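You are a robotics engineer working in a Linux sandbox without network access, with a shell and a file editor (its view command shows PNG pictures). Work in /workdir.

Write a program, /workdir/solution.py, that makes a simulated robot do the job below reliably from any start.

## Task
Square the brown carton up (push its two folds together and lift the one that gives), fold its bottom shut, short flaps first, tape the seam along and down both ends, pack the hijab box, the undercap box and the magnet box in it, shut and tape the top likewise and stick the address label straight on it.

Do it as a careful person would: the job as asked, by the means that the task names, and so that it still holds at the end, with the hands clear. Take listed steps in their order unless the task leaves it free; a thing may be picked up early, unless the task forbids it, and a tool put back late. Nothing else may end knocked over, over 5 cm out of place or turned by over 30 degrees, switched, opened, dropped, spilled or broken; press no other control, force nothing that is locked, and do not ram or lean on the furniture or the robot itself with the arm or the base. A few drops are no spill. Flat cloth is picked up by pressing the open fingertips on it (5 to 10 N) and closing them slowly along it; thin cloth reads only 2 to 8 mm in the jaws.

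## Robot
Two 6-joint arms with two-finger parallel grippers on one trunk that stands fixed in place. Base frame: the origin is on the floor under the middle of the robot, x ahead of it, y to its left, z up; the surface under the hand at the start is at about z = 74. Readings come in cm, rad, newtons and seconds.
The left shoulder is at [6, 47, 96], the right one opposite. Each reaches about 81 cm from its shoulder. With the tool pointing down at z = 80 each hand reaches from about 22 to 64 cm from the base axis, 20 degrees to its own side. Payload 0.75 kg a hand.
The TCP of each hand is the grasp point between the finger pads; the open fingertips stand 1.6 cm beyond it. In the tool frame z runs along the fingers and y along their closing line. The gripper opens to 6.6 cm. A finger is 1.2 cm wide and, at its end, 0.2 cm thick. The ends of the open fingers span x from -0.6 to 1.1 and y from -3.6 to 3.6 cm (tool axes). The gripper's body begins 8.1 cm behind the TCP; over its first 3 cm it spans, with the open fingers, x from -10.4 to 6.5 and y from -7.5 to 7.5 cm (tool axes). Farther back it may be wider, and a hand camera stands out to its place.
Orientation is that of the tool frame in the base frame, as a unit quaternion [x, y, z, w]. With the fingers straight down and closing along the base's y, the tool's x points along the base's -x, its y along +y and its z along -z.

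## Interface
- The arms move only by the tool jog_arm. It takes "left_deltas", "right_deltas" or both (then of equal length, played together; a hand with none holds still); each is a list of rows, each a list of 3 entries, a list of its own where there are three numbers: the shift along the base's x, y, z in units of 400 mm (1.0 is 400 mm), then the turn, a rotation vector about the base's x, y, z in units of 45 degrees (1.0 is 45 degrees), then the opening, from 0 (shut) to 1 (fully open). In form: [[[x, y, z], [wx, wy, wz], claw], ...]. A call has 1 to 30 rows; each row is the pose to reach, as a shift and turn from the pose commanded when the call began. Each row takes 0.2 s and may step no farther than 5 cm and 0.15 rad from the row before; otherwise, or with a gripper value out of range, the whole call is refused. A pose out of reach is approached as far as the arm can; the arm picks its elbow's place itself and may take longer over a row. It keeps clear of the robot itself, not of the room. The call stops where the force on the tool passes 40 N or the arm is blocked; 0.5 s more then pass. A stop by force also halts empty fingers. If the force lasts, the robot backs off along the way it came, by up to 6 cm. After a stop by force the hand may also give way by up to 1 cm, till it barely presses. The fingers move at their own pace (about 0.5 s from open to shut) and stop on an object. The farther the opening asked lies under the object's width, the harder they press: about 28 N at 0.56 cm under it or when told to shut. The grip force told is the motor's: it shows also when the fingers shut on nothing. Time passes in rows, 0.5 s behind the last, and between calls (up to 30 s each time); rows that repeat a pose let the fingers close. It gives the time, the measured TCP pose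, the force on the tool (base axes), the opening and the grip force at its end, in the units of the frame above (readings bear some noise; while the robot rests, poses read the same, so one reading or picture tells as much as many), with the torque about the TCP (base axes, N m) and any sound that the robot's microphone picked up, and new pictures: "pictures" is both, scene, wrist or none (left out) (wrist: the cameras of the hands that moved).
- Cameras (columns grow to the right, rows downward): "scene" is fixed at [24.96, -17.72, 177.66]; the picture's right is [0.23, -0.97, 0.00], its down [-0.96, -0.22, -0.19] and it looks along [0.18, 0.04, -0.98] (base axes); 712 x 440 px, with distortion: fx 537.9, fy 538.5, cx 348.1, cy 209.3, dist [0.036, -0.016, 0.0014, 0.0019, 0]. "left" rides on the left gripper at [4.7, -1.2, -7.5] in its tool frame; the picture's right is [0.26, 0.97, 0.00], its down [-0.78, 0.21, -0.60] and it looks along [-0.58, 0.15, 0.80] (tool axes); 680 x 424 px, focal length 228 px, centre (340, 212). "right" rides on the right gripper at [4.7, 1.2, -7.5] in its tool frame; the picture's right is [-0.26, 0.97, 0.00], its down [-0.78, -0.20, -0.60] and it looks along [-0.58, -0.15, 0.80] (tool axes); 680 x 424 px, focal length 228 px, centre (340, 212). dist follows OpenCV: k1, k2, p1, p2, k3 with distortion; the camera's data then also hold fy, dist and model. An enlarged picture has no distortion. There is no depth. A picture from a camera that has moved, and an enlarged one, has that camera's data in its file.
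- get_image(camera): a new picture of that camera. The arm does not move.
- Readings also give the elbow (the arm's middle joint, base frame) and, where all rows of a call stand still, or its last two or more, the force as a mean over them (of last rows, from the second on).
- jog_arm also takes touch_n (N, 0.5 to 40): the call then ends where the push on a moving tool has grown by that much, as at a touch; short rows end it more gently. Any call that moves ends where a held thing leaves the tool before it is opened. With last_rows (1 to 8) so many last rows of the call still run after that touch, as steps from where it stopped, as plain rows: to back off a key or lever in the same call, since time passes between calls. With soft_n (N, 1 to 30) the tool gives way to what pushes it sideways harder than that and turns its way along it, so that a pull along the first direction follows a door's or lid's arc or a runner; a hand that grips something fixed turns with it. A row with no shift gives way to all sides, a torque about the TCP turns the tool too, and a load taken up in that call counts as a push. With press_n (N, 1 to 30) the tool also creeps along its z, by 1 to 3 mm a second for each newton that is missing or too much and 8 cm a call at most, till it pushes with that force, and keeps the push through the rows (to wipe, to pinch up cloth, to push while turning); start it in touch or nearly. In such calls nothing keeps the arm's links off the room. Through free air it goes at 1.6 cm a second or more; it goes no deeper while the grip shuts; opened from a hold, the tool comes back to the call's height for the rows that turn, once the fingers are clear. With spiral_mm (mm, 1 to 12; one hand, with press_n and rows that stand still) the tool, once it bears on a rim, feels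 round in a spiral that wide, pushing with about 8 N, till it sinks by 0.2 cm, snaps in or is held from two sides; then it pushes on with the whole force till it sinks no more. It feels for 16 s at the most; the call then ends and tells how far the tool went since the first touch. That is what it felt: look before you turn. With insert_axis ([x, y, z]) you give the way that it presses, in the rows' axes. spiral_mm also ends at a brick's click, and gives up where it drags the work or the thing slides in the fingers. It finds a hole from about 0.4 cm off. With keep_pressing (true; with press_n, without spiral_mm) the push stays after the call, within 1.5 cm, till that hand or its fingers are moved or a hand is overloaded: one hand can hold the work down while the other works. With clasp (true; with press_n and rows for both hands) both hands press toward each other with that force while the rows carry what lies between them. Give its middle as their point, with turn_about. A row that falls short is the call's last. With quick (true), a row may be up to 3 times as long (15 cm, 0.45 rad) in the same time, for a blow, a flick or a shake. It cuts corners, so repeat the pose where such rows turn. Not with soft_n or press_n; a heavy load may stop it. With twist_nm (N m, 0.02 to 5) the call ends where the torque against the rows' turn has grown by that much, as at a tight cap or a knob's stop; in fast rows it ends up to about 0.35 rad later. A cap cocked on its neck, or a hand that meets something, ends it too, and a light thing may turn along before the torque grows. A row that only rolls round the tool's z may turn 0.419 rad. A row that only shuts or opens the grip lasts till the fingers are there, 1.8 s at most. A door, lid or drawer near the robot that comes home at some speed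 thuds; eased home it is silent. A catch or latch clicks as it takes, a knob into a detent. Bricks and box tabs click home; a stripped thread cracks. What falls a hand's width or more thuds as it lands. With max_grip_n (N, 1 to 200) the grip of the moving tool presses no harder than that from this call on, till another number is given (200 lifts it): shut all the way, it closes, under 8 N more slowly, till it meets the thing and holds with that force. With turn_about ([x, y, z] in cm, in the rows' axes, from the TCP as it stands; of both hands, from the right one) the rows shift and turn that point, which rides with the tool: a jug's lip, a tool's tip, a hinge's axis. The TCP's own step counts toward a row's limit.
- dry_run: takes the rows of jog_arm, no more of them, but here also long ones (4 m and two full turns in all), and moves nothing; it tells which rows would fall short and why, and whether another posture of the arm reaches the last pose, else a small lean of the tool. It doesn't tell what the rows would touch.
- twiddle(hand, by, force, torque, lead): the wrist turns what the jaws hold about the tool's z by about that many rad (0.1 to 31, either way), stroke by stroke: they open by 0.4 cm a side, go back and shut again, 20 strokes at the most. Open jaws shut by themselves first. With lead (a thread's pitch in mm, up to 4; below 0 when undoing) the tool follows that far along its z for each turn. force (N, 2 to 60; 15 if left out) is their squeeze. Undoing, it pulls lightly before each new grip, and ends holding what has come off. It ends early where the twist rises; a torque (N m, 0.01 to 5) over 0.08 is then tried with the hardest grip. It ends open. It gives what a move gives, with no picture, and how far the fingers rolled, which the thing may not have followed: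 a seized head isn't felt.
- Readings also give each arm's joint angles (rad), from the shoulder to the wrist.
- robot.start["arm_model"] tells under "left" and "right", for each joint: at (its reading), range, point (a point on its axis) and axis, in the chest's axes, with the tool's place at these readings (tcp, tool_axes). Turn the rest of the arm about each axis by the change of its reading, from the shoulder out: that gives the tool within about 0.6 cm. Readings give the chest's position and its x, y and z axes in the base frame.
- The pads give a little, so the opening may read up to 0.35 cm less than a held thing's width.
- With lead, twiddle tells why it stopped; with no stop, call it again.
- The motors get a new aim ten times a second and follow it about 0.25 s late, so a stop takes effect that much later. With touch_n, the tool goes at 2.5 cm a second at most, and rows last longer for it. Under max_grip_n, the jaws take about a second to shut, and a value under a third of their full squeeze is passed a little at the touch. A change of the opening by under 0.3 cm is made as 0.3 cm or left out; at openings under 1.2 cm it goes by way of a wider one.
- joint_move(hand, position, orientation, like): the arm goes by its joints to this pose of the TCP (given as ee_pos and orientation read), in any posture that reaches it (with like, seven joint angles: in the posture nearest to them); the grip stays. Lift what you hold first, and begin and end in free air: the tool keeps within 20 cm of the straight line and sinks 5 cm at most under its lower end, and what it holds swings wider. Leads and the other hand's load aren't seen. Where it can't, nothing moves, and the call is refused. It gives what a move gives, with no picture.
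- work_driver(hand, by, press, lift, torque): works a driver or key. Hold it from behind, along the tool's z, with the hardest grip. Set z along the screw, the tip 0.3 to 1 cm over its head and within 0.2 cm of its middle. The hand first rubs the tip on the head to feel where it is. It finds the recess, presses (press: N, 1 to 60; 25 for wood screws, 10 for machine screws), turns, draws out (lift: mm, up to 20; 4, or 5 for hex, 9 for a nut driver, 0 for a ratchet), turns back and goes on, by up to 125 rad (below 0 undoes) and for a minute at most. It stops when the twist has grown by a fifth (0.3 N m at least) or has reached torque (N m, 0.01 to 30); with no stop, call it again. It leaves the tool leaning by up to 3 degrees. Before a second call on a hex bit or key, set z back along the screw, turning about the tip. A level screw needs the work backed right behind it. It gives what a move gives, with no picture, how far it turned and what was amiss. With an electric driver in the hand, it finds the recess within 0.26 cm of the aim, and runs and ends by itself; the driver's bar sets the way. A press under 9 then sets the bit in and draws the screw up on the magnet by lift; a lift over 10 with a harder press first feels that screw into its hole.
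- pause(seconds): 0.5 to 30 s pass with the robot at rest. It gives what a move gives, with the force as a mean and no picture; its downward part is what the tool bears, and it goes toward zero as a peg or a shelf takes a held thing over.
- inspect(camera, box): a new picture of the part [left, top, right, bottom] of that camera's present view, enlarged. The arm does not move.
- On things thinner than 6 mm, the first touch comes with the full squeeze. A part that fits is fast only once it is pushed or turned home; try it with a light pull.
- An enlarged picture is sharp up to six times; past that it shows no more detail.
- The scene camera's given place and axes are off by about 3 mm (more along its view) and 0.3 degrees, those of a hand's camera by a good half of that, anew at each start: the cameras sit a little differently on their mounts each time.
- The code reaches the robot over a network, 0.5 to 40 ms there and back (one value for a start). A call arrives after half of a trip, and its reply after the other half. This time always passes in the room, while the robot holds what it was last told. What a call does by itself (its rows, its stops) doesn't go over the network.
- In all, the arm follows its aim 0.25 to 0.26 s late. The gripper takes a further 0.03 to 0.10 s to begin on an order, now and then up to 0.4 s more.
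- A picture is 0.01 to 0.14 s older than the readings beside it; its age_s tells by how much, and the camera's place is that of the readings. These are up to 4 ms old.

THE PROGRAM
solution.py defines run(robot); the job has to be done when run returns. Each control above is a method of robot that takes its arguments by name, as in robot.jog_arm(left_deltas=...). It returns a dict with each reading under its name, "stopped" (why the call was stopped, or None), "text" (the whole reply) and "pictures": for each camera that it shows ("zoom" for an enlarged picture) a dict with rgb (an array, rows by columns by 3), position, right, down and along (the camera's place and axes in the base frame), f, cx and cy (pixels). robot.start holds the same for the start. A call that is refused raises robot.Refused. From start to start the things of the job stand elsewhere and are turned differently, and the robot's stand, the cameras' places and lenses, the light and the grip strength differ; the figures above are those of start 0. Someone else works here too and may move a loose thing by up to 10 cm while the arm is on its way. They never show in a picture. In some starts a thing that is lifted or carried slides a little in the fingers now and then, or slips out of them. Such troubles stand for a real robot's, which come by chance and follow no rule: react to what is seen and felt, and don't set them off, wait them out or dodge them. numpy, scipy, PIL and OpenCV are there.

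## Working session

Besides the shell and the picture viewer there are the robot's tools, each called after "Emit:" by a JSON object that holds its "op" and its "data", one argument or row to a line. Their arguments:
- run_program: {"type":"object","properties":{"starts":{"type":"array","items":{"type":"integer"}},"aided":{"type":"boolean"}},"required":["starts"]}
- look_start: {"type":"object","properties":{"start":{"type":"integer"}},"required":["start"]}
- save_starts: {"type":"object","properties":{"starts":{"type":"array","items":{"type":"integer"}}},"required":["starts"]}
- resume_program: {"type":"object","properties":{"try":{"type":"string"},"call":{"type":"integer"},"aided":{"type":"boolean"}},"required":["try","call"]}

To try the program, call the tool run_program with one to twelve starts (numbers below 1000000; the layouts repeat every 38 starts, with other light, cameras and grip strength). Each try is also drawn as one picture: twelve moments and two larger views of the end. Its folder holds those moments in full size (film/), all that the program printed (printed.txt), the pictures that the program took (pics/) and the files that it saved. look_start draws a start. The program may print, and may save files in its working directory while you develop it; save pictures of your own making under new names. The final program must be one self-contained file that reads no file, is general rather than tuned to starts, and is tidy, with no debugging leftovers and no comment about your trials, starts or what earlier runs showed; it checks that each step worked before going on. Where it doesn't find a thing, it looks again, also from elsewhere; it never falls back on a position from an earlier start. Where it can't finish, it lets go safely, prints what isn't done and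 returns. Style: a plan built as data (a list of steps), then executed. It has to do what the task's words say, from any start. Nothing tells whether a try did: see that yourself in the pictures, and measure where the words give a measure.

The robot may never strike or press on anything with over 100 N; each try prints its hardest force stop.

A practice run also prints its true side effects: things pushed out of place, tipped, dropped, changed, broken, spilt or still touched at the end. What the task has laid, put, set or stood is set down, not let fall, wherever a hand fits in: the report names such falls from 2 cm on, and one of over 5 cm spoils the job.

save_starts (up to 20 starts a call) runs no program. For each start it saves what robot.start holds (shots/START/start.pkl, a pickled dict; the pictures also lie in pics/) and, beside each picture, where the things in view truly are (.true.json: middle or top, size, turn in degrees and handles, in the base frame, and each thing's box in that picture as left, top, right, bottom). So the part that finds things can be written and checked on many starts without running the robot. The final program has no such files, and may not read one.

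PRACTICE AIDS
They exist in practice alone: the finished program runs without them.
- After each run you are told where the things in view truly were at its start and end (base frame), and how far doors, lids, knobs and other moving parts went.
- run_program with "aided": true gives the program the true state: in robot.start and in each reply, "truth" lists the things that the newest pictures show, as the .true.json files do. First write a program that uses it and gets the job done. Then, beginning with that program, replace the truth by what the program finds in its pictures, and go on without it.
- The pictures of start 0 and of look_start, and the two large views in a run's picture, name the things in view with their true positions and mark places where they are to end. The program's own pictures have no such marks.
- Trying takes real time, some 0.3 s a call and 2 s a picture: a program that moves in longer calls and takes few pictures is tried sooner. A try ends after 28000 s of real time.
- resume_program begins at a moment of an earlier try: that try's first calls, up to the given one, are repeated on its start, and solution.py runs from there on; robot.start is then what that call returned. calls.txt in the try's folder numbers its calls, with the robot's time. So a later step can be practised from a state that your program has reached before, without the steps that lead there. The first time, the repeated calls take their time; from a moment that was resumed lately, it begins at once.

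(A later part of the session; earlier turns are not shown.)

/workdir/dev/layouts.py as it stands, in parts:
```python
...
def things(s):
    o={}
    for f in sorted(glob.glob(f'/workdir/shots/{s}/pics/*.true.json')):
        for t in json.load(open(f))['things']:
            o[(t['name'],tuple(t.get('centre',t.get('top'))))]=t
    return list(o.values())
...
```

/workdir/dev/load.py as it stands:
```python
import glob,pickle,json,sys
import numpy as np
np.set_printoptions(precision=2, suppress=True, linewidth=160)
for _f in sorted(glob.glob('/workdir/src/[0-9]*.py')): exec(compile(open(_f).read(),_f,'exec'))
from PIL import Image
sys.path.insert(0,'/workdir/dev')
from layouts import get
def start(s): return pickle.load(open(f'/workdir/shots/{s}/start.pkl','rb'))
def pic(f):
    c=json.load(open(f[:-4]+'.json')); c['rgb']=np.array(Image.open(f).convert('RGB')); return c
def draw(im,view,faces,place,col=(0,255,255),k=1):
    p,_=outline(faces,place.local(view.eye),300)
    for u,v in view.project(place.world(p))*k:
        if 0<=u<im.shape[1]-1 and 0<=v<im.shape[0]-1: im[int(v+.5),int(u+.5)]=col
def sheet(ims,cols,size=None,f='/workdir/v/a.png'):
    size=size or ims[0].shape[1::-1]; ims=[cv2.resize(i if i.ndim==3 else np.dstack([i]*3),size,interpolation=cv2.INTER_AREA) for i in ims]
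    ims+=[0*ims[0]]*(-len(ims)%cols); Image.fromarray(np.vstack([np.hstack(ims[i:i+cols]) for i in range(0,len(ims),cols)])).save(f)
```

```bash
cd /workdir/dev; cat x_pack.py x_gun.py x_flap.py layouts.py mont.py crop.py t13.py; cat ../solution.py; ls ../runs | tail -30
```

```text
from x_tape import *
def cl3(m,u,ph,gap=0,F=0,t=8):
    o={}
    for h,d in(('left',u),('right',-u)):
        R=rot(np.cross(Z,d),t*abs(math.cos(math.radians(ph))))@rot(-u,ph)@lean(d,90); o[h]=(m-(11.35+gap)*d-1.6*R[:,2],R,1,F*d)
    return o
def flip(b,c,u,to):
    m=c+11*Z; hi=to+16*Z; lo=to+7.3*Z
    A=[cl3(m+17*Z,u,180,7,t=25),cl3(m+3*Z,u,180,4,t=16),cl3(m,u,180,2,t=14)]; B=[cl3(m+5*Z,u,180,F=6,t=14),cl3(hi,u,180,F=6,t=14)]; C=[cl3(hi,u,ph,F=6,t=np.interp(ph,[0,180],[12,14])) for ph in range(170,-1,-10)]
    begin(b,A+B+C); both(b,A[1:],free=True); b.settle()
    both(b,[cl3(m,u,180,t=14),cl3(m,u,180,F=6,t=14)],speed=1); print([feel(b,h).round(1) for h in HANDS])
    both(b,B,speed=2); show(look(b),'lift')
    both(b,C[:9]); show(look(b),'half'); both(b,C[9:]); show(look(b),'turned')
    both(b,[cl3(lo+1.5*Z,u,0,F=6,t=12)],speed=1.5); show(look(b),'low')
    both(b,[cl3(lo,u,0,F=6,t=12)],speed=1); show(look(b),'low')
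    both(b,[cl3(lo,u,0,t=12),cl3(lo,u,0,3,t=12)],speed=1); show(look(b),'let go')
    both(b,[cl3(lo+20*Z,u,0,7,t=30)]); home(b)
def cl3(m,u,ph,gap=0,F=0,t=8,g=.3):
    o={}
    for h,d in(('left',u),('right',-u)):
        R=rot(np.cross(Z,d),t*abs(math.cos(math.radians(ph))))@rot(-u,ph)@lean(d,90); o[h]=(m-(11.35+gap)*d-1.6*R[:,2],R,g,F*d)
    return o
def squeeze(b,pose,u,want):
    F=want
    for h in HANDS: b.point[h]=1.6*Z
    for k in range(4):
        both(b,[pose(F)],speed=1); f=(feel(b,'right')@u-feel(b,'left')@u)/2; print('  squeeze',round(F,1),[feel(b,h).round(1) for h in HANDS])
        F=np.clip(F+1.1*(want-f),0,want+6)
        if abs(want-f)<1: break
    return F
def flip(b,c,u,to):
    m=c+11.6*Z; hi=to+17.5*Z; lo=to+6.3*Z
    A=[cl3(m+17*Z,u,180,7,t=25),cl3(m+3*Z,u,180,4,t=16),cl3(m,u,180,2,t=12)]; C=lambda F:[cl3(hi,u,ph,F=F,t=12) for ph in range(180,-1,-10)]
    begin(b,A+C(0)); both(b,A[1:],free=True); b.settle()
    both(b,[cl3(m,u,180,t=12)],speed=1); F=squeeze(b,lambda F:cl3(m,u,180,F=F,t=12),u,8); C=C(F)
    both(b,C[:1],speed=2); show(look(b),'lift')
    both(b,C[1:10]); show(look(b),'half'); print([feel(b,h).round(1) for h in HANDS]); both(b,C[10:]); show(look(b),'turned'); print([feel(b,h).round(1) for h in HANDS])
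    both(b,[cl3(lo+1.5*Z,u,0,F=F,t=12)],speed=1.5); show(look(b),'low')
    both(b,[cl3(lo,u,0,F=F,t=12)],speed=1); show(look(b),'low')
    both(b,[cl3(lo,u,0,t=12),cl3(lo,u,0,3,t=12)],speed=1); show(look(b),'let go')
    both(b,[cl3(lo+20*Z,u,0,7,t=30)]); home(b)
def shift(b,c,u,to,u2,z,want=6):
    m=c+(z-74)*Z; m2=to+(z-74)*Z; a0=math.degrees(math.atan2(u[1],u[0])); a1=math.degrees(math.atan2(u2[1],u2[0])); t=25
    A=[cl3(m+15*Z,u,0,4,t=35),cl3(m+2*Z,u,0,3,t=t),cl3(m,u,0,2,t=t)]; B=lambda F:[cl3(m+(m2-m)*k/6+2*Z,hd(a0+(a1-a0)*k/6),0,F=F,t=t) for k in range(7)]
    E=[cl3(m2,u2,0,t=t),cl3(m2,u2,0,3,t=t),cl3(m2+15*Z,u2,0,4,t=35)]
    begin(b,A+B(0)+E); both(b,A[1:],free=True); b.settle()
    both(b,[cl3(m,u,0,t=t)],speed=1); F=squeeze(b,lambda F:cl3(m,u,0,F=F,t=t),u,want)
    both(b,B(F),speed=2,turn=.08); show(look(b),'moved'); both(b,[cl3(m2-.3*Z,u2,0,F=F,t=t)],speed=1)
    both(b,E[:2],speed=1); both(b,E[2:]); home(b); show(look(b),'set')
def tops(r): return {''.join(w[0] for w in k.split()):t['now'] for k,t in parts(r).items() if 'top' in k}
def crease(b,c,u,zh,plan):
    n=np.cross(Z,u)
    def P(inw,upw,F=0,Fz=0,g=1):
        o=crease_pose(c,u,zh,inw,upw,g); return {h:o[h]+(F*d-Fz*Z,) for h,d in(('left',u),('right',-u))}
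    begin(b,[P(-7,10),P(1.4,-2.8)]); both(b,[P(-7,6)],free=True); b.settle()
    both(b,[P(-4.5,5.7),P(-3.4,5.5,2),P(-1,4.5,2,2),P(1,2.7,1,3),P(1.6,.5,0,3)],speed=1.5); print('flat',tops(look(b)))
    for angle,t in plan:
        both(b,[P(1.6,.5,0,3),P(1.4,-2.8,0,3)],speed=1.5); print('down',tops(look(b)))
        w={h:min(6.6,.55+(zh-b.tip(h)[2]+.4)*math.tan(math.radians(180-angle))) for h in HANDS}
        both(b,[{h:P(w[h]/2-.2,-2.8,0,2,(6.6+(w[h]-6.6)*k)/6.6)[h] for h in HANDS} for k in(.3,.6,1)],hold=4); print('pinch',tops(look(b)))
        while t>0: b.last=b.r.pause(seconds=min(t,30)); t-=30
        both(b,[P(1.2,-2.8)],hold=2); both(b,[P(1.2,3.5)],speed=2); print('free',angle,tops(look(b)))
    both(b,[P(-5,11)]); b.last=b.r.pause(seconds=30); print('later',tops(look(b)))
from x_flap import *
ROLLER=V(14.2,-5.0,0); 
def gframe(yaw): return np.column_stack([hd(yaw),hd(yaw+90),Z])
def hold_in_gun(tilt,a=-5): return V(a,-1.8,-.3),lean(X,tilt)
def use_frame(u,beta):
    """gun upright, travelling along -u; beta>0 tips its top toward the travel"""
    n=np.cross(Z,u); return rot(n,-beta)@np.column_stack([-Z,u,-n])
def tool_at(roller,Rg,hold,ROLLER=ROLLER): return roller+Rg@(hold[0]-ROLLER),Rg@hold[1]
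def swing(b,h,p,R,n=12,**kw):
    q0=b.q[h]; q1=ik(h,p,R)[0]
    return b.play({h:[fk(h,q0+(q1-q0)*k/n) for k in range(1,n+1)]},**kw)
def gun(r):
    t=T(r,'red tape gun'); return t and (t['centre'],t['yaw'],t['tilt'],t.get('handles'))
def take_gun(b,G,yaw,H):
    Rg=gframe(yaw); p=G+Rg@H[0]; R=Rg@H[1]
    b.play({'right':[(p+14*Z,R,1),(p+5*Z,R,1)]},free=True); b.settle('right')
    b.go('right',p,R,speed=1.5); b.settle('right'); b.report(['right'])
    b.go('right',g=0,hold=4,max_grip_n=200); b.report(['right']); print(b.last['right_gripper_force'])
    b.go('right',p+4*Z,speed=1); b.report(['right']); print(gun(b.r.get_image(camera='right')))
    b.go('right',p+24*Z-6*X,speed=2)
def hold_flaps(b,c,u,zt,s=-6,F=10):
    R=lean(u,45); p=c+s*u+(zt-74)*Z-1.6*R[:,2]
    b.play({'left':[(p+11*Z-6*u,R,1),(p+7*Z,R,1)]},free=True); b.settle('left')
    b.go('left',p,f=-F*Z,speed=1); b.report(['left'])
def roller_now(b,H):
    p,R=b.pose('right'); Rg=R@H[1].T; return p+Rg@(ROLLER-H[0])
def carry(b,H,ws,**kw):
    """ws: roller place, gun frame, push"""
    o=[]
    for q,Rg,f in ws:
        p,R=tool_at(q,Rg,H); o.append((p,R,None,f))
    return b.play({'right':o},**kw)

def roller_true(r,n):
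    t=T(r,'red tape gun')
    if not t: return None
    c=V(*t['centre']); d=unit(c-V(*t['handles'][0])); w=unit(-n+d*(d@n)); a=rot(w,-10.9)@d; l=np.cross(w,a)
    return c+14.2*a-5*l,a
def local(c,u,zt,p): n=np.cross(Z,u); return V((p-c)@u,(p-c)@n,p[2]-zt).round(1)
def gstate(b,H,zt,tag=''):
    r=look(b); c,u=standing(r); n=np.cross(Z,u); rt=roller_true(r,n) or roller_true(b.r.get_image(camera='right'),n); p=parts(r)
    print(tag,'fk',local(c,u,zt,roller_now(b,H)),'true',rt and local(c,u,zt,rt[0]),'beta',rt and round(math.degrees(math.asin(rt[1]@u))),rt and round(math.degrees(math.asin(rt[1]@n))),'F',b.force('right').round(0),'c',c[:2],round(math.degrees(math.atan2(u[1],u[0]))),[round(t['now']) for k,t in p.items() if k.split()[0] in('front','back') and k.endswith('flap')],extra(b.last))
    return r
from x_open import *
def sc(d): return math.sin(math.radians(d)),math.cos(math.radians(d))
def standing(r):
    """centre (z=74) and axis u (pointing right) of a standing carton"""
    p=parts(r); cs=[]; u=None
    for k,t in p.items():
        if k.endswith('flap') and 'axis' in t:
            a=V(*t['axis']); a[2]=0; a=unit(a)
            u=a if k.split()[0] in('front','back') else np.cross(a,Z)
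            u=u*np.sign(-u[1]); break
    if 'inside' in p: c=V(*p['inside']['top'])
    else:
        for a,b_ in(('left','right'),('front','back')):
            l=[[V(*t['pivot']) for k,t in p.items() if k.startswith(s) and k.endswith('flap')] for s in(a,b_)]
            if l[0] and l[1]: c=(l[0][0]+l[1][0])/2
    c[2]=74; return c,u
def short(c,u,zh,th,r=5.3,clear=.3):
    o={}
    for h,d in(('left',u),('right',-u)):
        s,k=sc(th); tip=c+(zh-74)*Z-11.1*d+r*(s*d+k*Z)+clear*(-k*d+s*Z)
        R=lean(d,np.interp(th,[0,85,135,160],[50,42,18,12])); o[h]=(tip-1.6*R[:,2],R,0)
    return o
def up(w,d): return {h:(w[h][0]+d,)+tuple(w[h][1:]) for h in w}
def long_(c,u,zh,th,r=5.5,clear=.5):
    o={}; n=np.cross(Z,u)
    for h,d,e,roll in(('left',u,n,-90),('right',-u,-n,90)):
        s,k=sc(th); tip=c+(zh-74)*Z-7.7*e+r*(s*e+k*Z)+(-k*e*clear+s*Z*.1)
        R=lean(d+.3*e*np.interp(th,[0,90],[1,.3]),42,roll); o[h]=(tip-1.6*R[:,2],R,0)
    return o
def crease_pose(c,u,zh,inw,upw,g=1,tilt=20,off=3):
    o={}; n=np.cross(Z,u); R=lean(n,tilt)
    for h,d in(('left',u),('right',-u)):
        o[h]=(c+(zh-74+upw)*Z+(inw-11.1)*d+off*n-1.6*R[:,2],R,g)
    return o
def crease(b,c,u,zh,angle=150):
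    P=lambda *a,**k: crease_pose(c,u,zh,*a,**k)
    both(b,[P(-7,11),P(-7,6)],free=True); b.settle()
    both(b,[P(-3.4,5.5),P(-1,4.5),P(1,2.7),P(1.6,.5),P(1.4,-3.4)],speed=1.5); show(look(b),'down'); b.report()
    w={h:.55+(zh-b.tip(h)[2])*math.tan(math.radians(180-angle)) for h in HANDS}; print(w)
    both(b,[{h:P(w[h]/2-.2,-3.4,(6.6+(w[h]-6.6)*k)/6.6)[h] for h in HANDS} for k in(.3,.6,1)],hold=4); show(look(b),'pinch'); b.report()
    b.last=b.r.pause(seconds=12); show(look(b),'held')
    both(b,[P(1.2,-3.4,1)],hold=2); both(b,[P(1.2,2,1),P(-6,11,1)],speed=2); show(look(b),'free')
def fold_long(b,c,u,zh):
    both(b,[up(long_(c,u,zh,-20),6*Z),long_(c,u,zh,-20)],free=True); b.settle()
    for a,e in((-10,30),(40,70),(80,100)):
        both(b,[long_(c,u,zh,t) for t in range(a,e+1,10)],speed=1.5); show(look(b),e); print(b.err('left').round(1),b.err('right').round(1))
    b.last=b.r.pause(seconds=15); show(look(b),'held')
    both(b,[long_(c,u,zh,t) for t in range(80,29,-10)],speed=1.5); show(look(b),'back')
import json,glob,pickle,numpy as np,cv2,math
def things(s):
    o={}
    for f in sorted(glob.glob(f'/workdir/shots/{s}/pics/*.true.json')):
        for t in json.load(open(f))['things']:
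            o[(t['name'],tuple(t.get('centre',t.get('top'))))]=t
    return list(o.values())
def get(s,n):
    for t in things(s):
        if t['name']==n: return t
if __name__=='__main__':
    k=2.1; W,H=int(125*k),int(75*k)
    im=np.full((H*7,W*6,3),255,np.uint8)
    names=set()
    for s in range(38):
        ox,oy=(s%6)*W,(s//6)*H
        P=lambda x,y:(int(ox+(55-y)*k),int(oy+(88-x)*k))
        cv2.rectangle(im,(ox,oy),(ox+W,oy+H),(0,0,0),1); cv2.putText(im,str(s),(ox+3,oy+12),0,.45,(0,0,0))
        cv2.line(im,P(26,55),P(26,-70),(200,200,200)); cv2.line(im,P(20,0),P(80,0),(220,220,220))
        for t in things(s):
            names.add(t['name'])
            if 'size' not in t or 'centre' not in t: continue
            c=np.array(t['centre'][:2]); a=math.radians(t.get('yaw',0)); u=np.array([math.cos(a),math.sin(a)]); n=np.array([-u[1],u[0]]); sx,sy=t['size'][:2]
            col={'hijab box':(180,120,255),'undercap box':(0,160,0),'magnet box':(255,0,0),'address label':(0,0,0),'tape gun':(0,0,255)}.get(t['name'],(150,150,150))
            if t['name']=='brown carton': c=c+7.5*u; sx,sy=37,25.3; col=(0,110,180)
            cv2.polylines(im,[np.array([P(*(c+u*sx/2*i+n*sy/2*j)) for i,j in((1,1),(1,-1),(-1,-1),(-1,1))])],True,col,1,cv2.LINE_AA)
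    cv2.imwrite('/workdir/v/a.png',im); print(names)
#!/usr/bin/env python3
"""mont.py RUN [cols] [scale] [pattern|a:b ...] -> v/a.png"""
import sys,glob,os
from PIL import Image, ImageDraw
run=sys.argv[1]
ds=sorted(glob.glob('/workdir/runs/*'))
d=ds[-1] if run=='last' else [x for x in ds if os.path.basename(x).startswith(run)][0]
cols=int(sys.argv[2]) if len(sys.argv)>2 else 3
sc=float(sys.argv[3]) if len(sys.argv)>3 else 1
fs=[f for f in sorted(glob.glob(d+'/pics/*.png')) if not os.path.basename(f).startswith('000')]
if len(sys.argv)>4:
    o=[]
    for a in sys.argv[4:]:
        if ':' in a: o+=fs[slice(*[int(x) if x else None for x in a.split(':')])]
        elif a.lstrip('-').isdigit(): o.append(fs[int(a)])
        else: o+=sorted(glob.glob(d+'/'+a))
    fs=o
w,h=int(712*sc),int(443*sc)
W=Image.new('RGB',(w*cols,h*((len(fs)+cols-1)//cols)))
for i,f in enumerate(fs):
    im=Image.open(f).convert('RGB'); k=min(w/im.width,h/im.height); im=im.resize((int(im.width*k),int(im.height*k)),Image.LANCZOS)
    ImageDraw.Draw(im).text((3,3),os.path.basename(f),fill=(255,255,0)); W.paste(im,((i%cols)*w,(i//cols)*h))
W.save('/workdir/v/a.png'); print(d,len(fs))
#!/usr/bin/env python3
"""crop.py RUN x0 y0 x1 y1 scale cols a:b"""
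import sys,glob,os
from PIL import Image, ImageDraw
ds=sorted(glob.glob('/workdir/runs/*')); run=sys.argv[1]
d=ds[-1] if run=='last' else [x for x in ds if os.path.basename(x).startswith(run)][0]
x0,y0,x1,y1=map(int,sys.argv[2:6]); sc=float(sys.argv[6]); cols=int(sys.argv[7])
fs=[f for f in sorted(glob.glob(d+'/pics/*scene.png'))]
if len(sys.argv)>8: fs=fs[slice(*[int(x) if x else None for x in sys.argv[8].split(':')])]
w,h=int((x1-x0)*sc),int((y1-y0)*sc)
W=Image.new('RGB',(w*cols,h*((len(fs)+cols-1)//cols)))
for i,f in enumerate(fs):
    im=Image.open(f).convert('RGB').crop((x0,y0,x1,y1)).resize((w,h),Image.LANCZOS)
    ImageDraw.Draw(im).text((3,3),os.path.basename(f),fill=(255,255,0)); W.paste(im,((i%cols)*w,(i//cols)*h))
W.save('/workdir/v/a.png'); print(d,len(fs))
from load import *
L,R_='left','right'
def crease(P,zh,tl,off,skew=0):
    o={}
    for h,d in((L,P.u),(R_,-P.u)):
        R=turn(np.cross(d,Z),skew*(h==L))@lean(P.n,tl[h]); o[h]=[tip_at(P.at(0,off[h],zh+upw)+(inw-11.1)*d,R) for inw,upw in((-6,6),(-3.4,5.5),(-1,4.5),(1,2.7),(1.6,.5),(1.4,-2.8))]
    return o
def long2(P,zh):
    o={}; u,n=P.u,P.n
    for h,e,head,roll,tl,s0 in((L,-n,-30,-90,46,1.5),(R_,n,115,90,35,0)):
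        o[h]=[]
        for th in(-55,-20,0,30,60,90):
            s,k=sin_cos(th); o[h].append(tip_at(P.at(s0,0,zh)-7.7*e+5.6*(s*e+k*Z)-k*e*.6,lean(turn(Z,head)@u,tl,roll)))
    return o
H=(vec(-3.4,-1.8,-.3),lean(X,7,180))
def gun(P,zt,bf=56):
    o=[]
    for s,z,be in((16,-5,-25),(12.5,-5,-25),(12,1,-25),(8,1.2,-15),(3,1.2,10),(-3,1.2,40),(-9,1.2,bf),(-12.5,0,bf),(-12.5,-5,bf),(-12.5,-5,30),(-15,4,35)):
        G=turn(P.n,-be)@np.column_stack([-Z,P.u,-P.n]); o.append(Pose(P.at(s,0,zt+z)+G@(H[0]-GUN_ROLLER),G@H[1]))
    return {R_:o}
def hold(P,zt):
    return {L:[tip_at(P.at(-7.5,0,zt+8),lean(P.u,45)),tip_at(P.at(-7.5,0,zt),lean(P.u,45)),tip_at(P.at(-3,5.9,zt),lean(turn(Z,-55)@P.u,50))]}
def rep(o): return ' '.join(f"{h[0]}{best_posture(h,p)[1]:5.2f}/{min(slack(h,x) for x in p):4.1f}" for h,p in o.items())
if __name__=='__main__':
  for P in[Place(40,-9.5,-52),Place(40,-8,-60),Place(40,-8,-68),Place(43,-7,-52),Place(43,-7,-60),Place(43,-5,-68),Place(39,-8,-90),Place(43,-6,-90)]:
    for zt in(17.85,10.7):
        print(tuple(P),zt,'crease',rep(crease(P,zt-.6,{L:20,R_:20},{L:3,R_:3})),'|',rep(crease(P,zt-.6,{L:0,R_:20},{L:0,R_:0})),'long',rep(long2(P,zt-.2)),'gun',rep(gun(P,zt)),'hold',rep(hold(P,zt)))
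import sys; sys.path.insert(0,'/workdir/dev')
from x_pack import *
def lab(b,c,u,zt,tag):
    r=look(b); t=T(r,'address label'); n=np.cross(Z,u)
    print(tag,t and (local(c,u,zt,V(*t['centre'])),t['yaw'],t['tilt']),extra(b.last)); return r
def run(robot):
    robot.start.update(robot.pause(seconds=.5))
    b=Bot(robot); b.load('/workdir/runs/065_start22/state.pkl')
    c=V(40.1,-9.6,74); u=hd(-53); n=np.cross(Z,u); zt=91.85
    c,u=standing(look(b)); n=np.cross(Z,u); print(c,u)
    R=lean(u,90-22,-90)
    P=lambda s,z,g=0,R=R:(c+s*u+3*n+(zt-74+z)*Z-1.6*R[:,2],R,g)
    b.by('left',10*Z); b.go('left',*P(-2,10),free=True); b.settle('left'); r=lab(b,c,u,zt,'above'); zoom_scene(robot,r['pictures']['scene'],c+18*Z,12)
    for s,z in((-2,6.5),(-3,4.5),(-3.8,2.8),(-4.1,1.6)):
        b.go('left',*P(s,z),speed=1,free=True); r=lab(b,c,u,zt,z)
    zoom_scene(robot,r['pictures']['scene'],c+18*Z,12)
    RR=lean(-u,25); Q=lambda s,m,z,F=0:(c+s*u+(3+m)*n+(zt-74+z)*Z-1.6*RR[:,2],RR,.5,-F*Z)
    begin(b,[{'right':Q(3.5,0,8)[:3]}]); b.go('right',*Q(3.5,0,3),free=True); b.settle('right'); robot.get_image(camera='right')
    b.point['right']=1.6*Z
    b.go('right',*Q(3.5,0,0,7),speed=1); print(feel(b,'right')); lab(b,c,u,zt,'pressed'); robot.get_image(camera='right')
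    b.go('left',g=.15,hold=2); lab(b,c,u,zt,'open'); robot.get_image(camera='right')
    b.go('left',*P(-7,1.6,.15),speed=.7); lab(b,c,u,zt,'back'); robot.get_image(camera='right'); print(feel(b,'left'))
    b.go('left',*P(-13,4,.15),speed=1.5); r=lab(b,c,u,zt,'back'); robot.get_image(camera='right')
    for s in(0,-4):
        b.by('right',2*Z,f=O); b.go('right',*Q(s,0,2)); b.go('right',*Q(s,0,0,7),speed=1); lab(b,c,u,zt,'dab')
    b.by('right',8*Z,f=O); home(b); r=lab(b,c,u,zt,'end'); zoom_scene(robot,r['pictures']['scene'],c+18*Z,12)
    b.save()
037_start22
038_start22
039_start22
040_start22
041_start22
042_start22
043_start22
044_start22
045_start22
046_start22
047_start22
048_start22
049_start22
050_start22
051_start22
052_start22
053_start22
054_start22
055_start22
056_start22
057_start22
058_start22
059_start22
060_start22
061_start22
062_start22
063_start22
064_start22
065_start22
066_start22
```

View /workdir/start0/pics/000_scene.png

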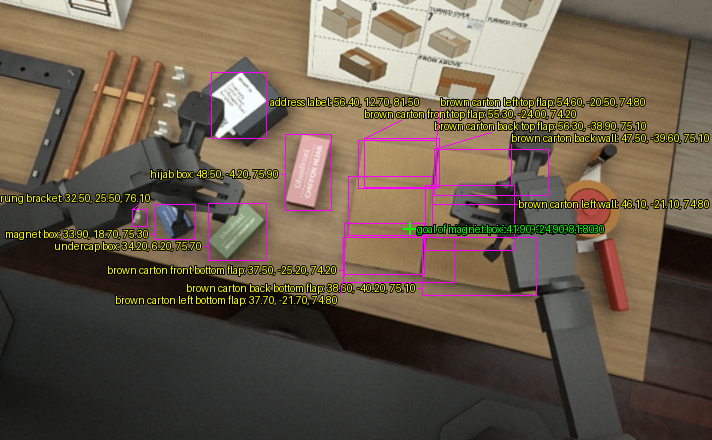

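```bash
cd /workdir/dev; python layouts.py; python -c "
from layouts import *
import json
for t in things(22): print(json.dumps(t)[:420])
"
```

```text
{'hijab box', 'brown carton left top flap', 'rung', 'brown carton back wall', 'magnet box', 'brown carton left bottom flap', 'label feeder', 'address label', 'red tape gun', 'brown carton left wall', 'brown carton inside', 'brown carton right wall', 'undercap box', 'brown carton back bottom flap', 'brown carton', 'brown carton back top flap', 'brown carton right top flap', 'brown carton front top flap', 'brown carton right bottom flap', 'rung bracket', 'brown carton front bottom flap'}
{"name": "brown carton", "centre": [38.6, -7.2, 74.2], "size": [22.0, 10.1, 0.4], "yaw": -85.0, "tilt": 0, "foot_top_z": [74.0, 74.3]}
{"name": "hijab box", "centre": [48.9, 30.0, 75.9], "size": [13.5, 5.5, 3.8], "yaw": -92.0, "tilt": 0, "foot_top_z": [74.0, 77.8], "box": [175, 220, 251, 267]}
{"name": "brown carton inside", "top": [34.2, -7.5, 81.8], "size": [20.8, 13.8], "yaw": -85.0}
{"name": "undercap box", "centre": [47.6, 11.6, 75.7], "size": [10.0, 5.0, 3.4], "yaw": 17.0, "tilt": 0, "foot_top_z": [74.0, 77.4], "box": [275, 188, 327, 245]}
{"name": "magnet box", "centre": [34.1, 22.8, 75.3], "size": [6.5, 4.5, 2.6], "yaw": -104.0, "tilt": 0, "foot_top_z": [74.0, 76.6], "box": [255, 288, 294, 318]}
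{"name": "address label", "centre": [60.0, 24.3, 81.5], "size": [7.6, 11.4, 0.0], "yaw": -60.0, "tilt": 0, "foot_top_z": [81.4, 81.6], "box": [176, 146, 248, 211]}
{"name": "rung bracket", "centre": [38.3, 40.5, 76.1], "size": [1.6, 2.6, 4.2], "yaw": -90.0, "tilt": 0, "foot_top_z": [74.0, 78.2], "box": [169, 312, 188, 329]}
{"name": "brown carton left bottom flap", "centre": [29.9, -4.4, 74.8], "handles": [[27.1, -7.0, 74.9]], "moves": "turns", "axis": [0.08, -1.0, 0.03], "pivot": [33.7, -4.1, 74.8], "now": 0.0, "shut_open": [90.0, 0.0], "box": [370, 234, 453, 303]}
{"name": "brown carton front bottom flap", "centre": [29.8, -7.9, 74.2], "handles": [[26.5, -4.6, 74.2]], "moves": "turns", "axis": [-0.08, 1.0, 0.0], "pivot": [33.6, -7.6, 74.2], "now": 0.0, "shut_open": [90.0, 0.0], "box": [374, 234, 457, 304]}
{"name": "rung bracket", "centre": [44.1, 40.5, 76.1], "size": [1.6, 2.6, 4.2], "yaw": -86.0, "tilt": 0, "foot_top_z": [74.0, 78.2]}
{"name": "brown carton left wall", "centre": [38.4, -3.7, 74.8], "moves": "turns", "axis": [-1.0, -0.08, 0.0], "pivot": [39.0, -11.1, 74.9], "now": 2.0, "shut_open": [90.0, 0.0], "box": [346, 192, 432, 268]}
{"name": "rung bracket", "centre": [32.5, 40.5, 76.1], "size": [1.6, 2.6, 4.2], "yaw": -94.0, "tilt": 0, "foot_top_z": [74.0, 78.2], "box": [179, 341, 198, 359]}
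{"name": "rung bracket", "centre": [49.9, 40.5, 76.1], "size": [1.6, 2.6, 4.2], "yaw": -94.0, "tilt": 0, "foot_top_z": [74.0, 78.2]}
{"name": "brown carton back bottom flap", "centre": [31.0, -22.8, 75.1], "handles": [[28.3, -26.6, 75.1]], "moves": "turns", "axis": [0.08, -1.0, 0.0], "pivot": [34.8, -22.5, 75.1], "now": 0.0, "shut_open": [90.0, 0.0], "box": [438, 198, 541, 267]}
{"name": "brown carton back wall", "centre": [39.9, -22.1, 75.1], "moves": "turns", "axis": [-1.0, -0.08, 0.0], "pivot": [40.8, -33.1, 74.9], "now": 178.0, "shut_open": [90.0, 0.0], "box": [410, 140, 507, 235]}
{"name": "rung", "centre": [46.5, 45.7, 75.9], "size": [34.4, 1.8, 1.8], "yaw": 0.0, "tilt": 0, "foot_top_z": [75.0, 76.8], "box": [106, 210, 173, 380]}
```

View /workdir/v/a.png

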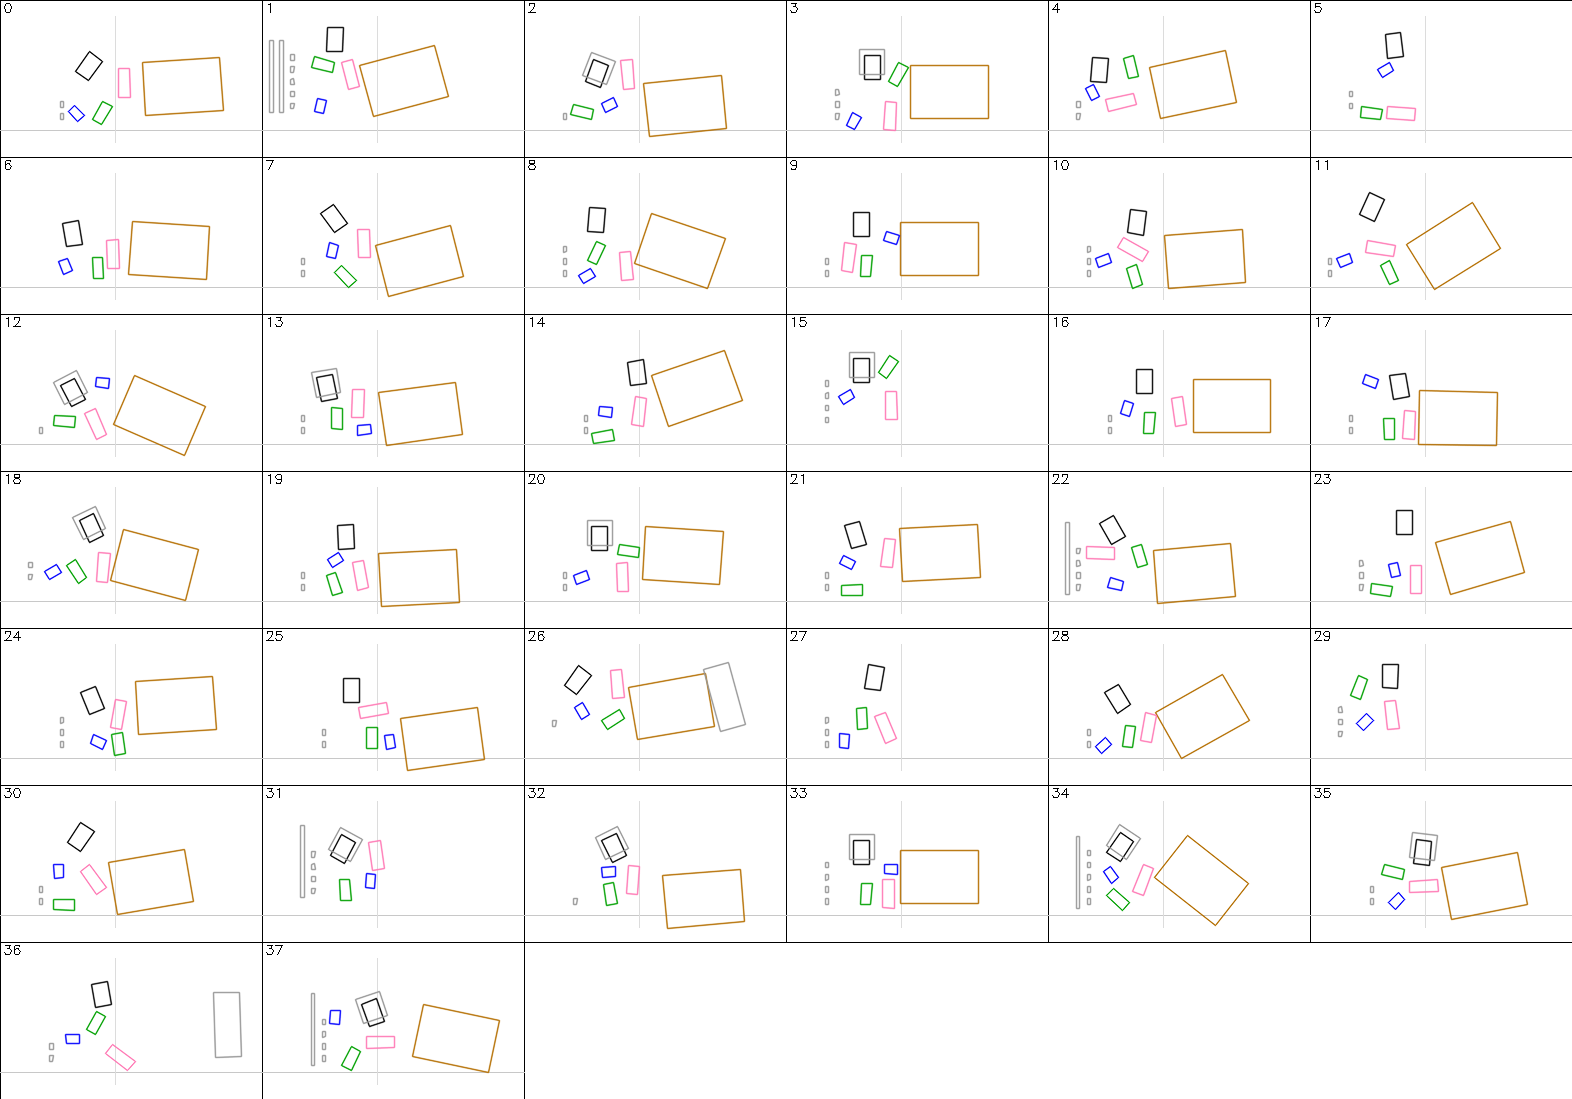

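```bash
cd /workdir/dev; cat > t14.py <<'E'
from load import *
for s in range(38):
    r=start(s); c=r['pictures']['scene']
    print(s,np.array(c['position']).round(0),np.array(c['along']).round(2),round(c['f']),'L',np.array(r['left_ee_pos']).round(0),'R',np.array(r['right_ee_pos']).round(0),'chest',np.array(r['chest position']).round(1))
E
python t14.py; python -c "
from load import *
sheet([start(s)['pictures']['scene']['rgb'] for s in (1,6,12,15,17,26,29,31,36)],3,(534,330))"
```

```text
0 [ 25. -18. 178.] [ 0.18  0.04 -0.98] 538 L [ 35.   6. 102.] R [ 41. -35. 101.] chest [ 0.  0. 96.]
1 [ 24.  -3. 171.] [ 0.22  0.06 -0.97] 515 L [45. 32. 98.] R [ 33. -12. 102.] chest [-0.  0. 96.]
2 [ 28.   5. 178.] [ 0.09 -0.14 -0.99] 421 L [ 33.  13. 100.] R [ 33. -12.  99.] chest [-0.  0. 96.]
3 [ 27.  -2. 179.] [ 0.21 -0.1  -0.97] 481 L [ 34.   9. 104.] R [ 31. -16. 104.] chest [-0. -0. 96.]
4 [ 24. -10. 177.] [ 0.19  0.07 -0.98] 588 L [ 32.  16. 102.] R [28. -6. 95.] chest [-0.  0. 96.]
5 [ 27.   3. 177.] [ 0.28 -0.07 -0.96] 520 L [37. 19. 99.] R [ 40. -20.  97.] chest [-0. -0. 96.]
6 [ 10. -84. 185.] [ 0.28  0.52 -0.81] 609 L [ 34.   9. 101.] R [ 45. -28.  98.] chest [ 0.  0. 96.]
7 [ 25.  12. 172.] [ 0.19 -0.23 -0.96] 526 L [ 33.  13. 105.] R [ 38. -18.  99.] chest [-0.  0. 96.]
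8 [ 30. -39. 174.] [ 0.21  0.27 -0.94] 609 L [ 37.  19. 102.] R [ 34. -10.  98.] chest [ 0.  0. 96.]
9 [ 28.  24. 174.] [ 0.12 -0.33 -0.94] 444 L [ 27.  11. 107.] R [ 33. -13.  99.] chest [ 0. -0. 96.]
10 [  0.  17. 210.] [ 0.35 -0.19 -0.92] 609 L [ 40.  23. 102.] R [ 33. -11. 100.] chest [ 0.  0. 96.]
11 [ 28. -20. 176.] [ 0.18  0.13 -0.98] 516 L [ 31.  17. 106.] R [ 28.  -6. 105.] chest [-0.  0. 96.]
12 [ 26.  93. 161.] [ 0.11 -0.77 -0.63] 609 L [33. 11. 98.] R [ 39. -14.  97.] chest [-0.  0. 96.]
13 [ 28. -15. 177.] [ 0.15 -0.03 -0.99] 432 L [ 33.  13. 101.] R [ 33. -13. 105.] chest [ 0.  0. 96.]
14 [ 23.   1. 176.] [ 0.27 -0.22 -0.94] 490 L [ 28.   6. 106.] R [ 40. -30. 103.] chest [-0. -0. 96.]
15 [ -8. -96. 151.] [ 0.51  0.67 -0.54] 609 L [ 37.  19. 102.] R [ 31. -16. 105.] chest [-0. -0. 96.]
16 [ 30. -27. 177.] [ 0.19  0.02 -0.98] 431 L [34.  8. 98.] R [ 48. -35.  98.] chest [ 0.  0. 96.]
17 [ 13.   3. 215.] [ 0.23 -0.04 -0.97] 609 L [ 31.  17. 107.] R [ 34. -10.  99.] chest [ 0.  0. 96.]
18 [ 19.  12. 209.] [ 0.25 -0.15 -0.96] 609 L [38. 16. 98.] R [ 33. -11. 102.] chest [ 0.  0. 96.]
19 [ -5.  19. 209.] [ 0.38 -0.22 -0.9 ] 609 L [ 27.  10. 106.] R [ 33. -11.  99.] chest [ 0.  0. 96.]
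20 [ 28.   3. 177.] [ 0.25 -0.1  -0.96] 551 L [38. 17. 99.] R [ 39. -16.  98.] chest [-0.  0. 96.]
21 [ 26.  12. 175.] [ 0.24 -0.19 -0.95] 555 L [ 32.  15. 106.] R [ 34. -10.  99.] chest [ 0.  0. 96.]
22 [ 24.  11. 176.] [ 0.2  -0.09 -0.98] 514 L [40. 30. 99.] R [ 34. -10.  99.] chest [-0.  0. 96.]
23 [ 29. -26. 176.] [ 0.17  0.14 -0.97] 544 L [ 34.  10. 105.] R [ 31. -16. 106.] chest [-0.  0. 96.]
24 [ 21. -17. 174.] [ 0.27  0.02 -0.96] 609 L [34.  9. 98.] R [ 47. -33.  99.] chest [ 0.  0. 96.]
25 [ 27. -12. 178.] [ 0.15 -0.04 -0.99] 414 L [ 29.   0. 103.] R [ 39. -38. 108.] chest [-0. -0. 96.]
26 [ 40. -21. 181.] [ 0.12  0.11 -0.99] 527 L [ 33.  14. 105.] R [ 38. -17.  98.] chest [-0. -0. 96.]
27 [ 26. -13. 176.] [ 0.18  0.03 -0.98] 574 L [ 26.  12. 108.] R [ 32. -16. 106.] chest [ 0. -0. 96.]
28 [ 24. -33. 172.] [ 0.22  0.26 -0.94] 609 L [ 32.  15. 103.] R [ 34. -10.  97.] chest [ 0.  0. 96.]
29 [ 28. -30. 178.] [ 0.24  0.19 -0.95] 609 L [ 31.  17. 108.] R [ 28.  -7. 107.] chest [ 0.  0. 96.]
30 [ 28.  -1. 182.] [ 0.17 -0.03 -0.99] 475 L [ 31.  16. 104.] R [ 33. -12.  99.] chest [-0.  0. 96.]
31 [ 31. -21. 173.] [ 0.22  0.09 -0.97] 555 L [34.  8. 98.] R [ 35. -22. 107.] chest [ 0. -0. 96.]
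32 [ 28. -14. 174.] [ 0.08 -0.   -1.  ] 403 L [ 35.   5. 102.] R [ 35. -23. 106.] chest [ 0. -0. 96.]
33 [ 27. -34. 172.] [ 0.24  0.23 -0.94] 609 L [40. 13. 97.] R [ 27. -10. 107.] chest [-0. -0. 96.]
34 [ 29.   8. 174.] [ 0.22 -0.13 -0.97] 465 L [ 40.  22. 100.] R [ 33. -13. 104.] chest [ 0.  0. 96.]
35 [ 18.   2. 182.] [ 0.25 -0.24 -0.94] 446 L [ 35.   4. 103.] R [ 33. -26. 106.] chest [-0.  0. 96.]
36 [ 22.   9. 174.] [ 0.25 -0.27 -0.93] 472 L [ 28.   8. 108.] R [ 41. -28. 102.] chest [ 0. -0. 96.]
37 [ 28.   1. 179.] [ 0.13 -0.2  -0.97] 476 L [35.  5. 98.] R [ 32. -26. 108.] chest [-0. -0. 96.]
```

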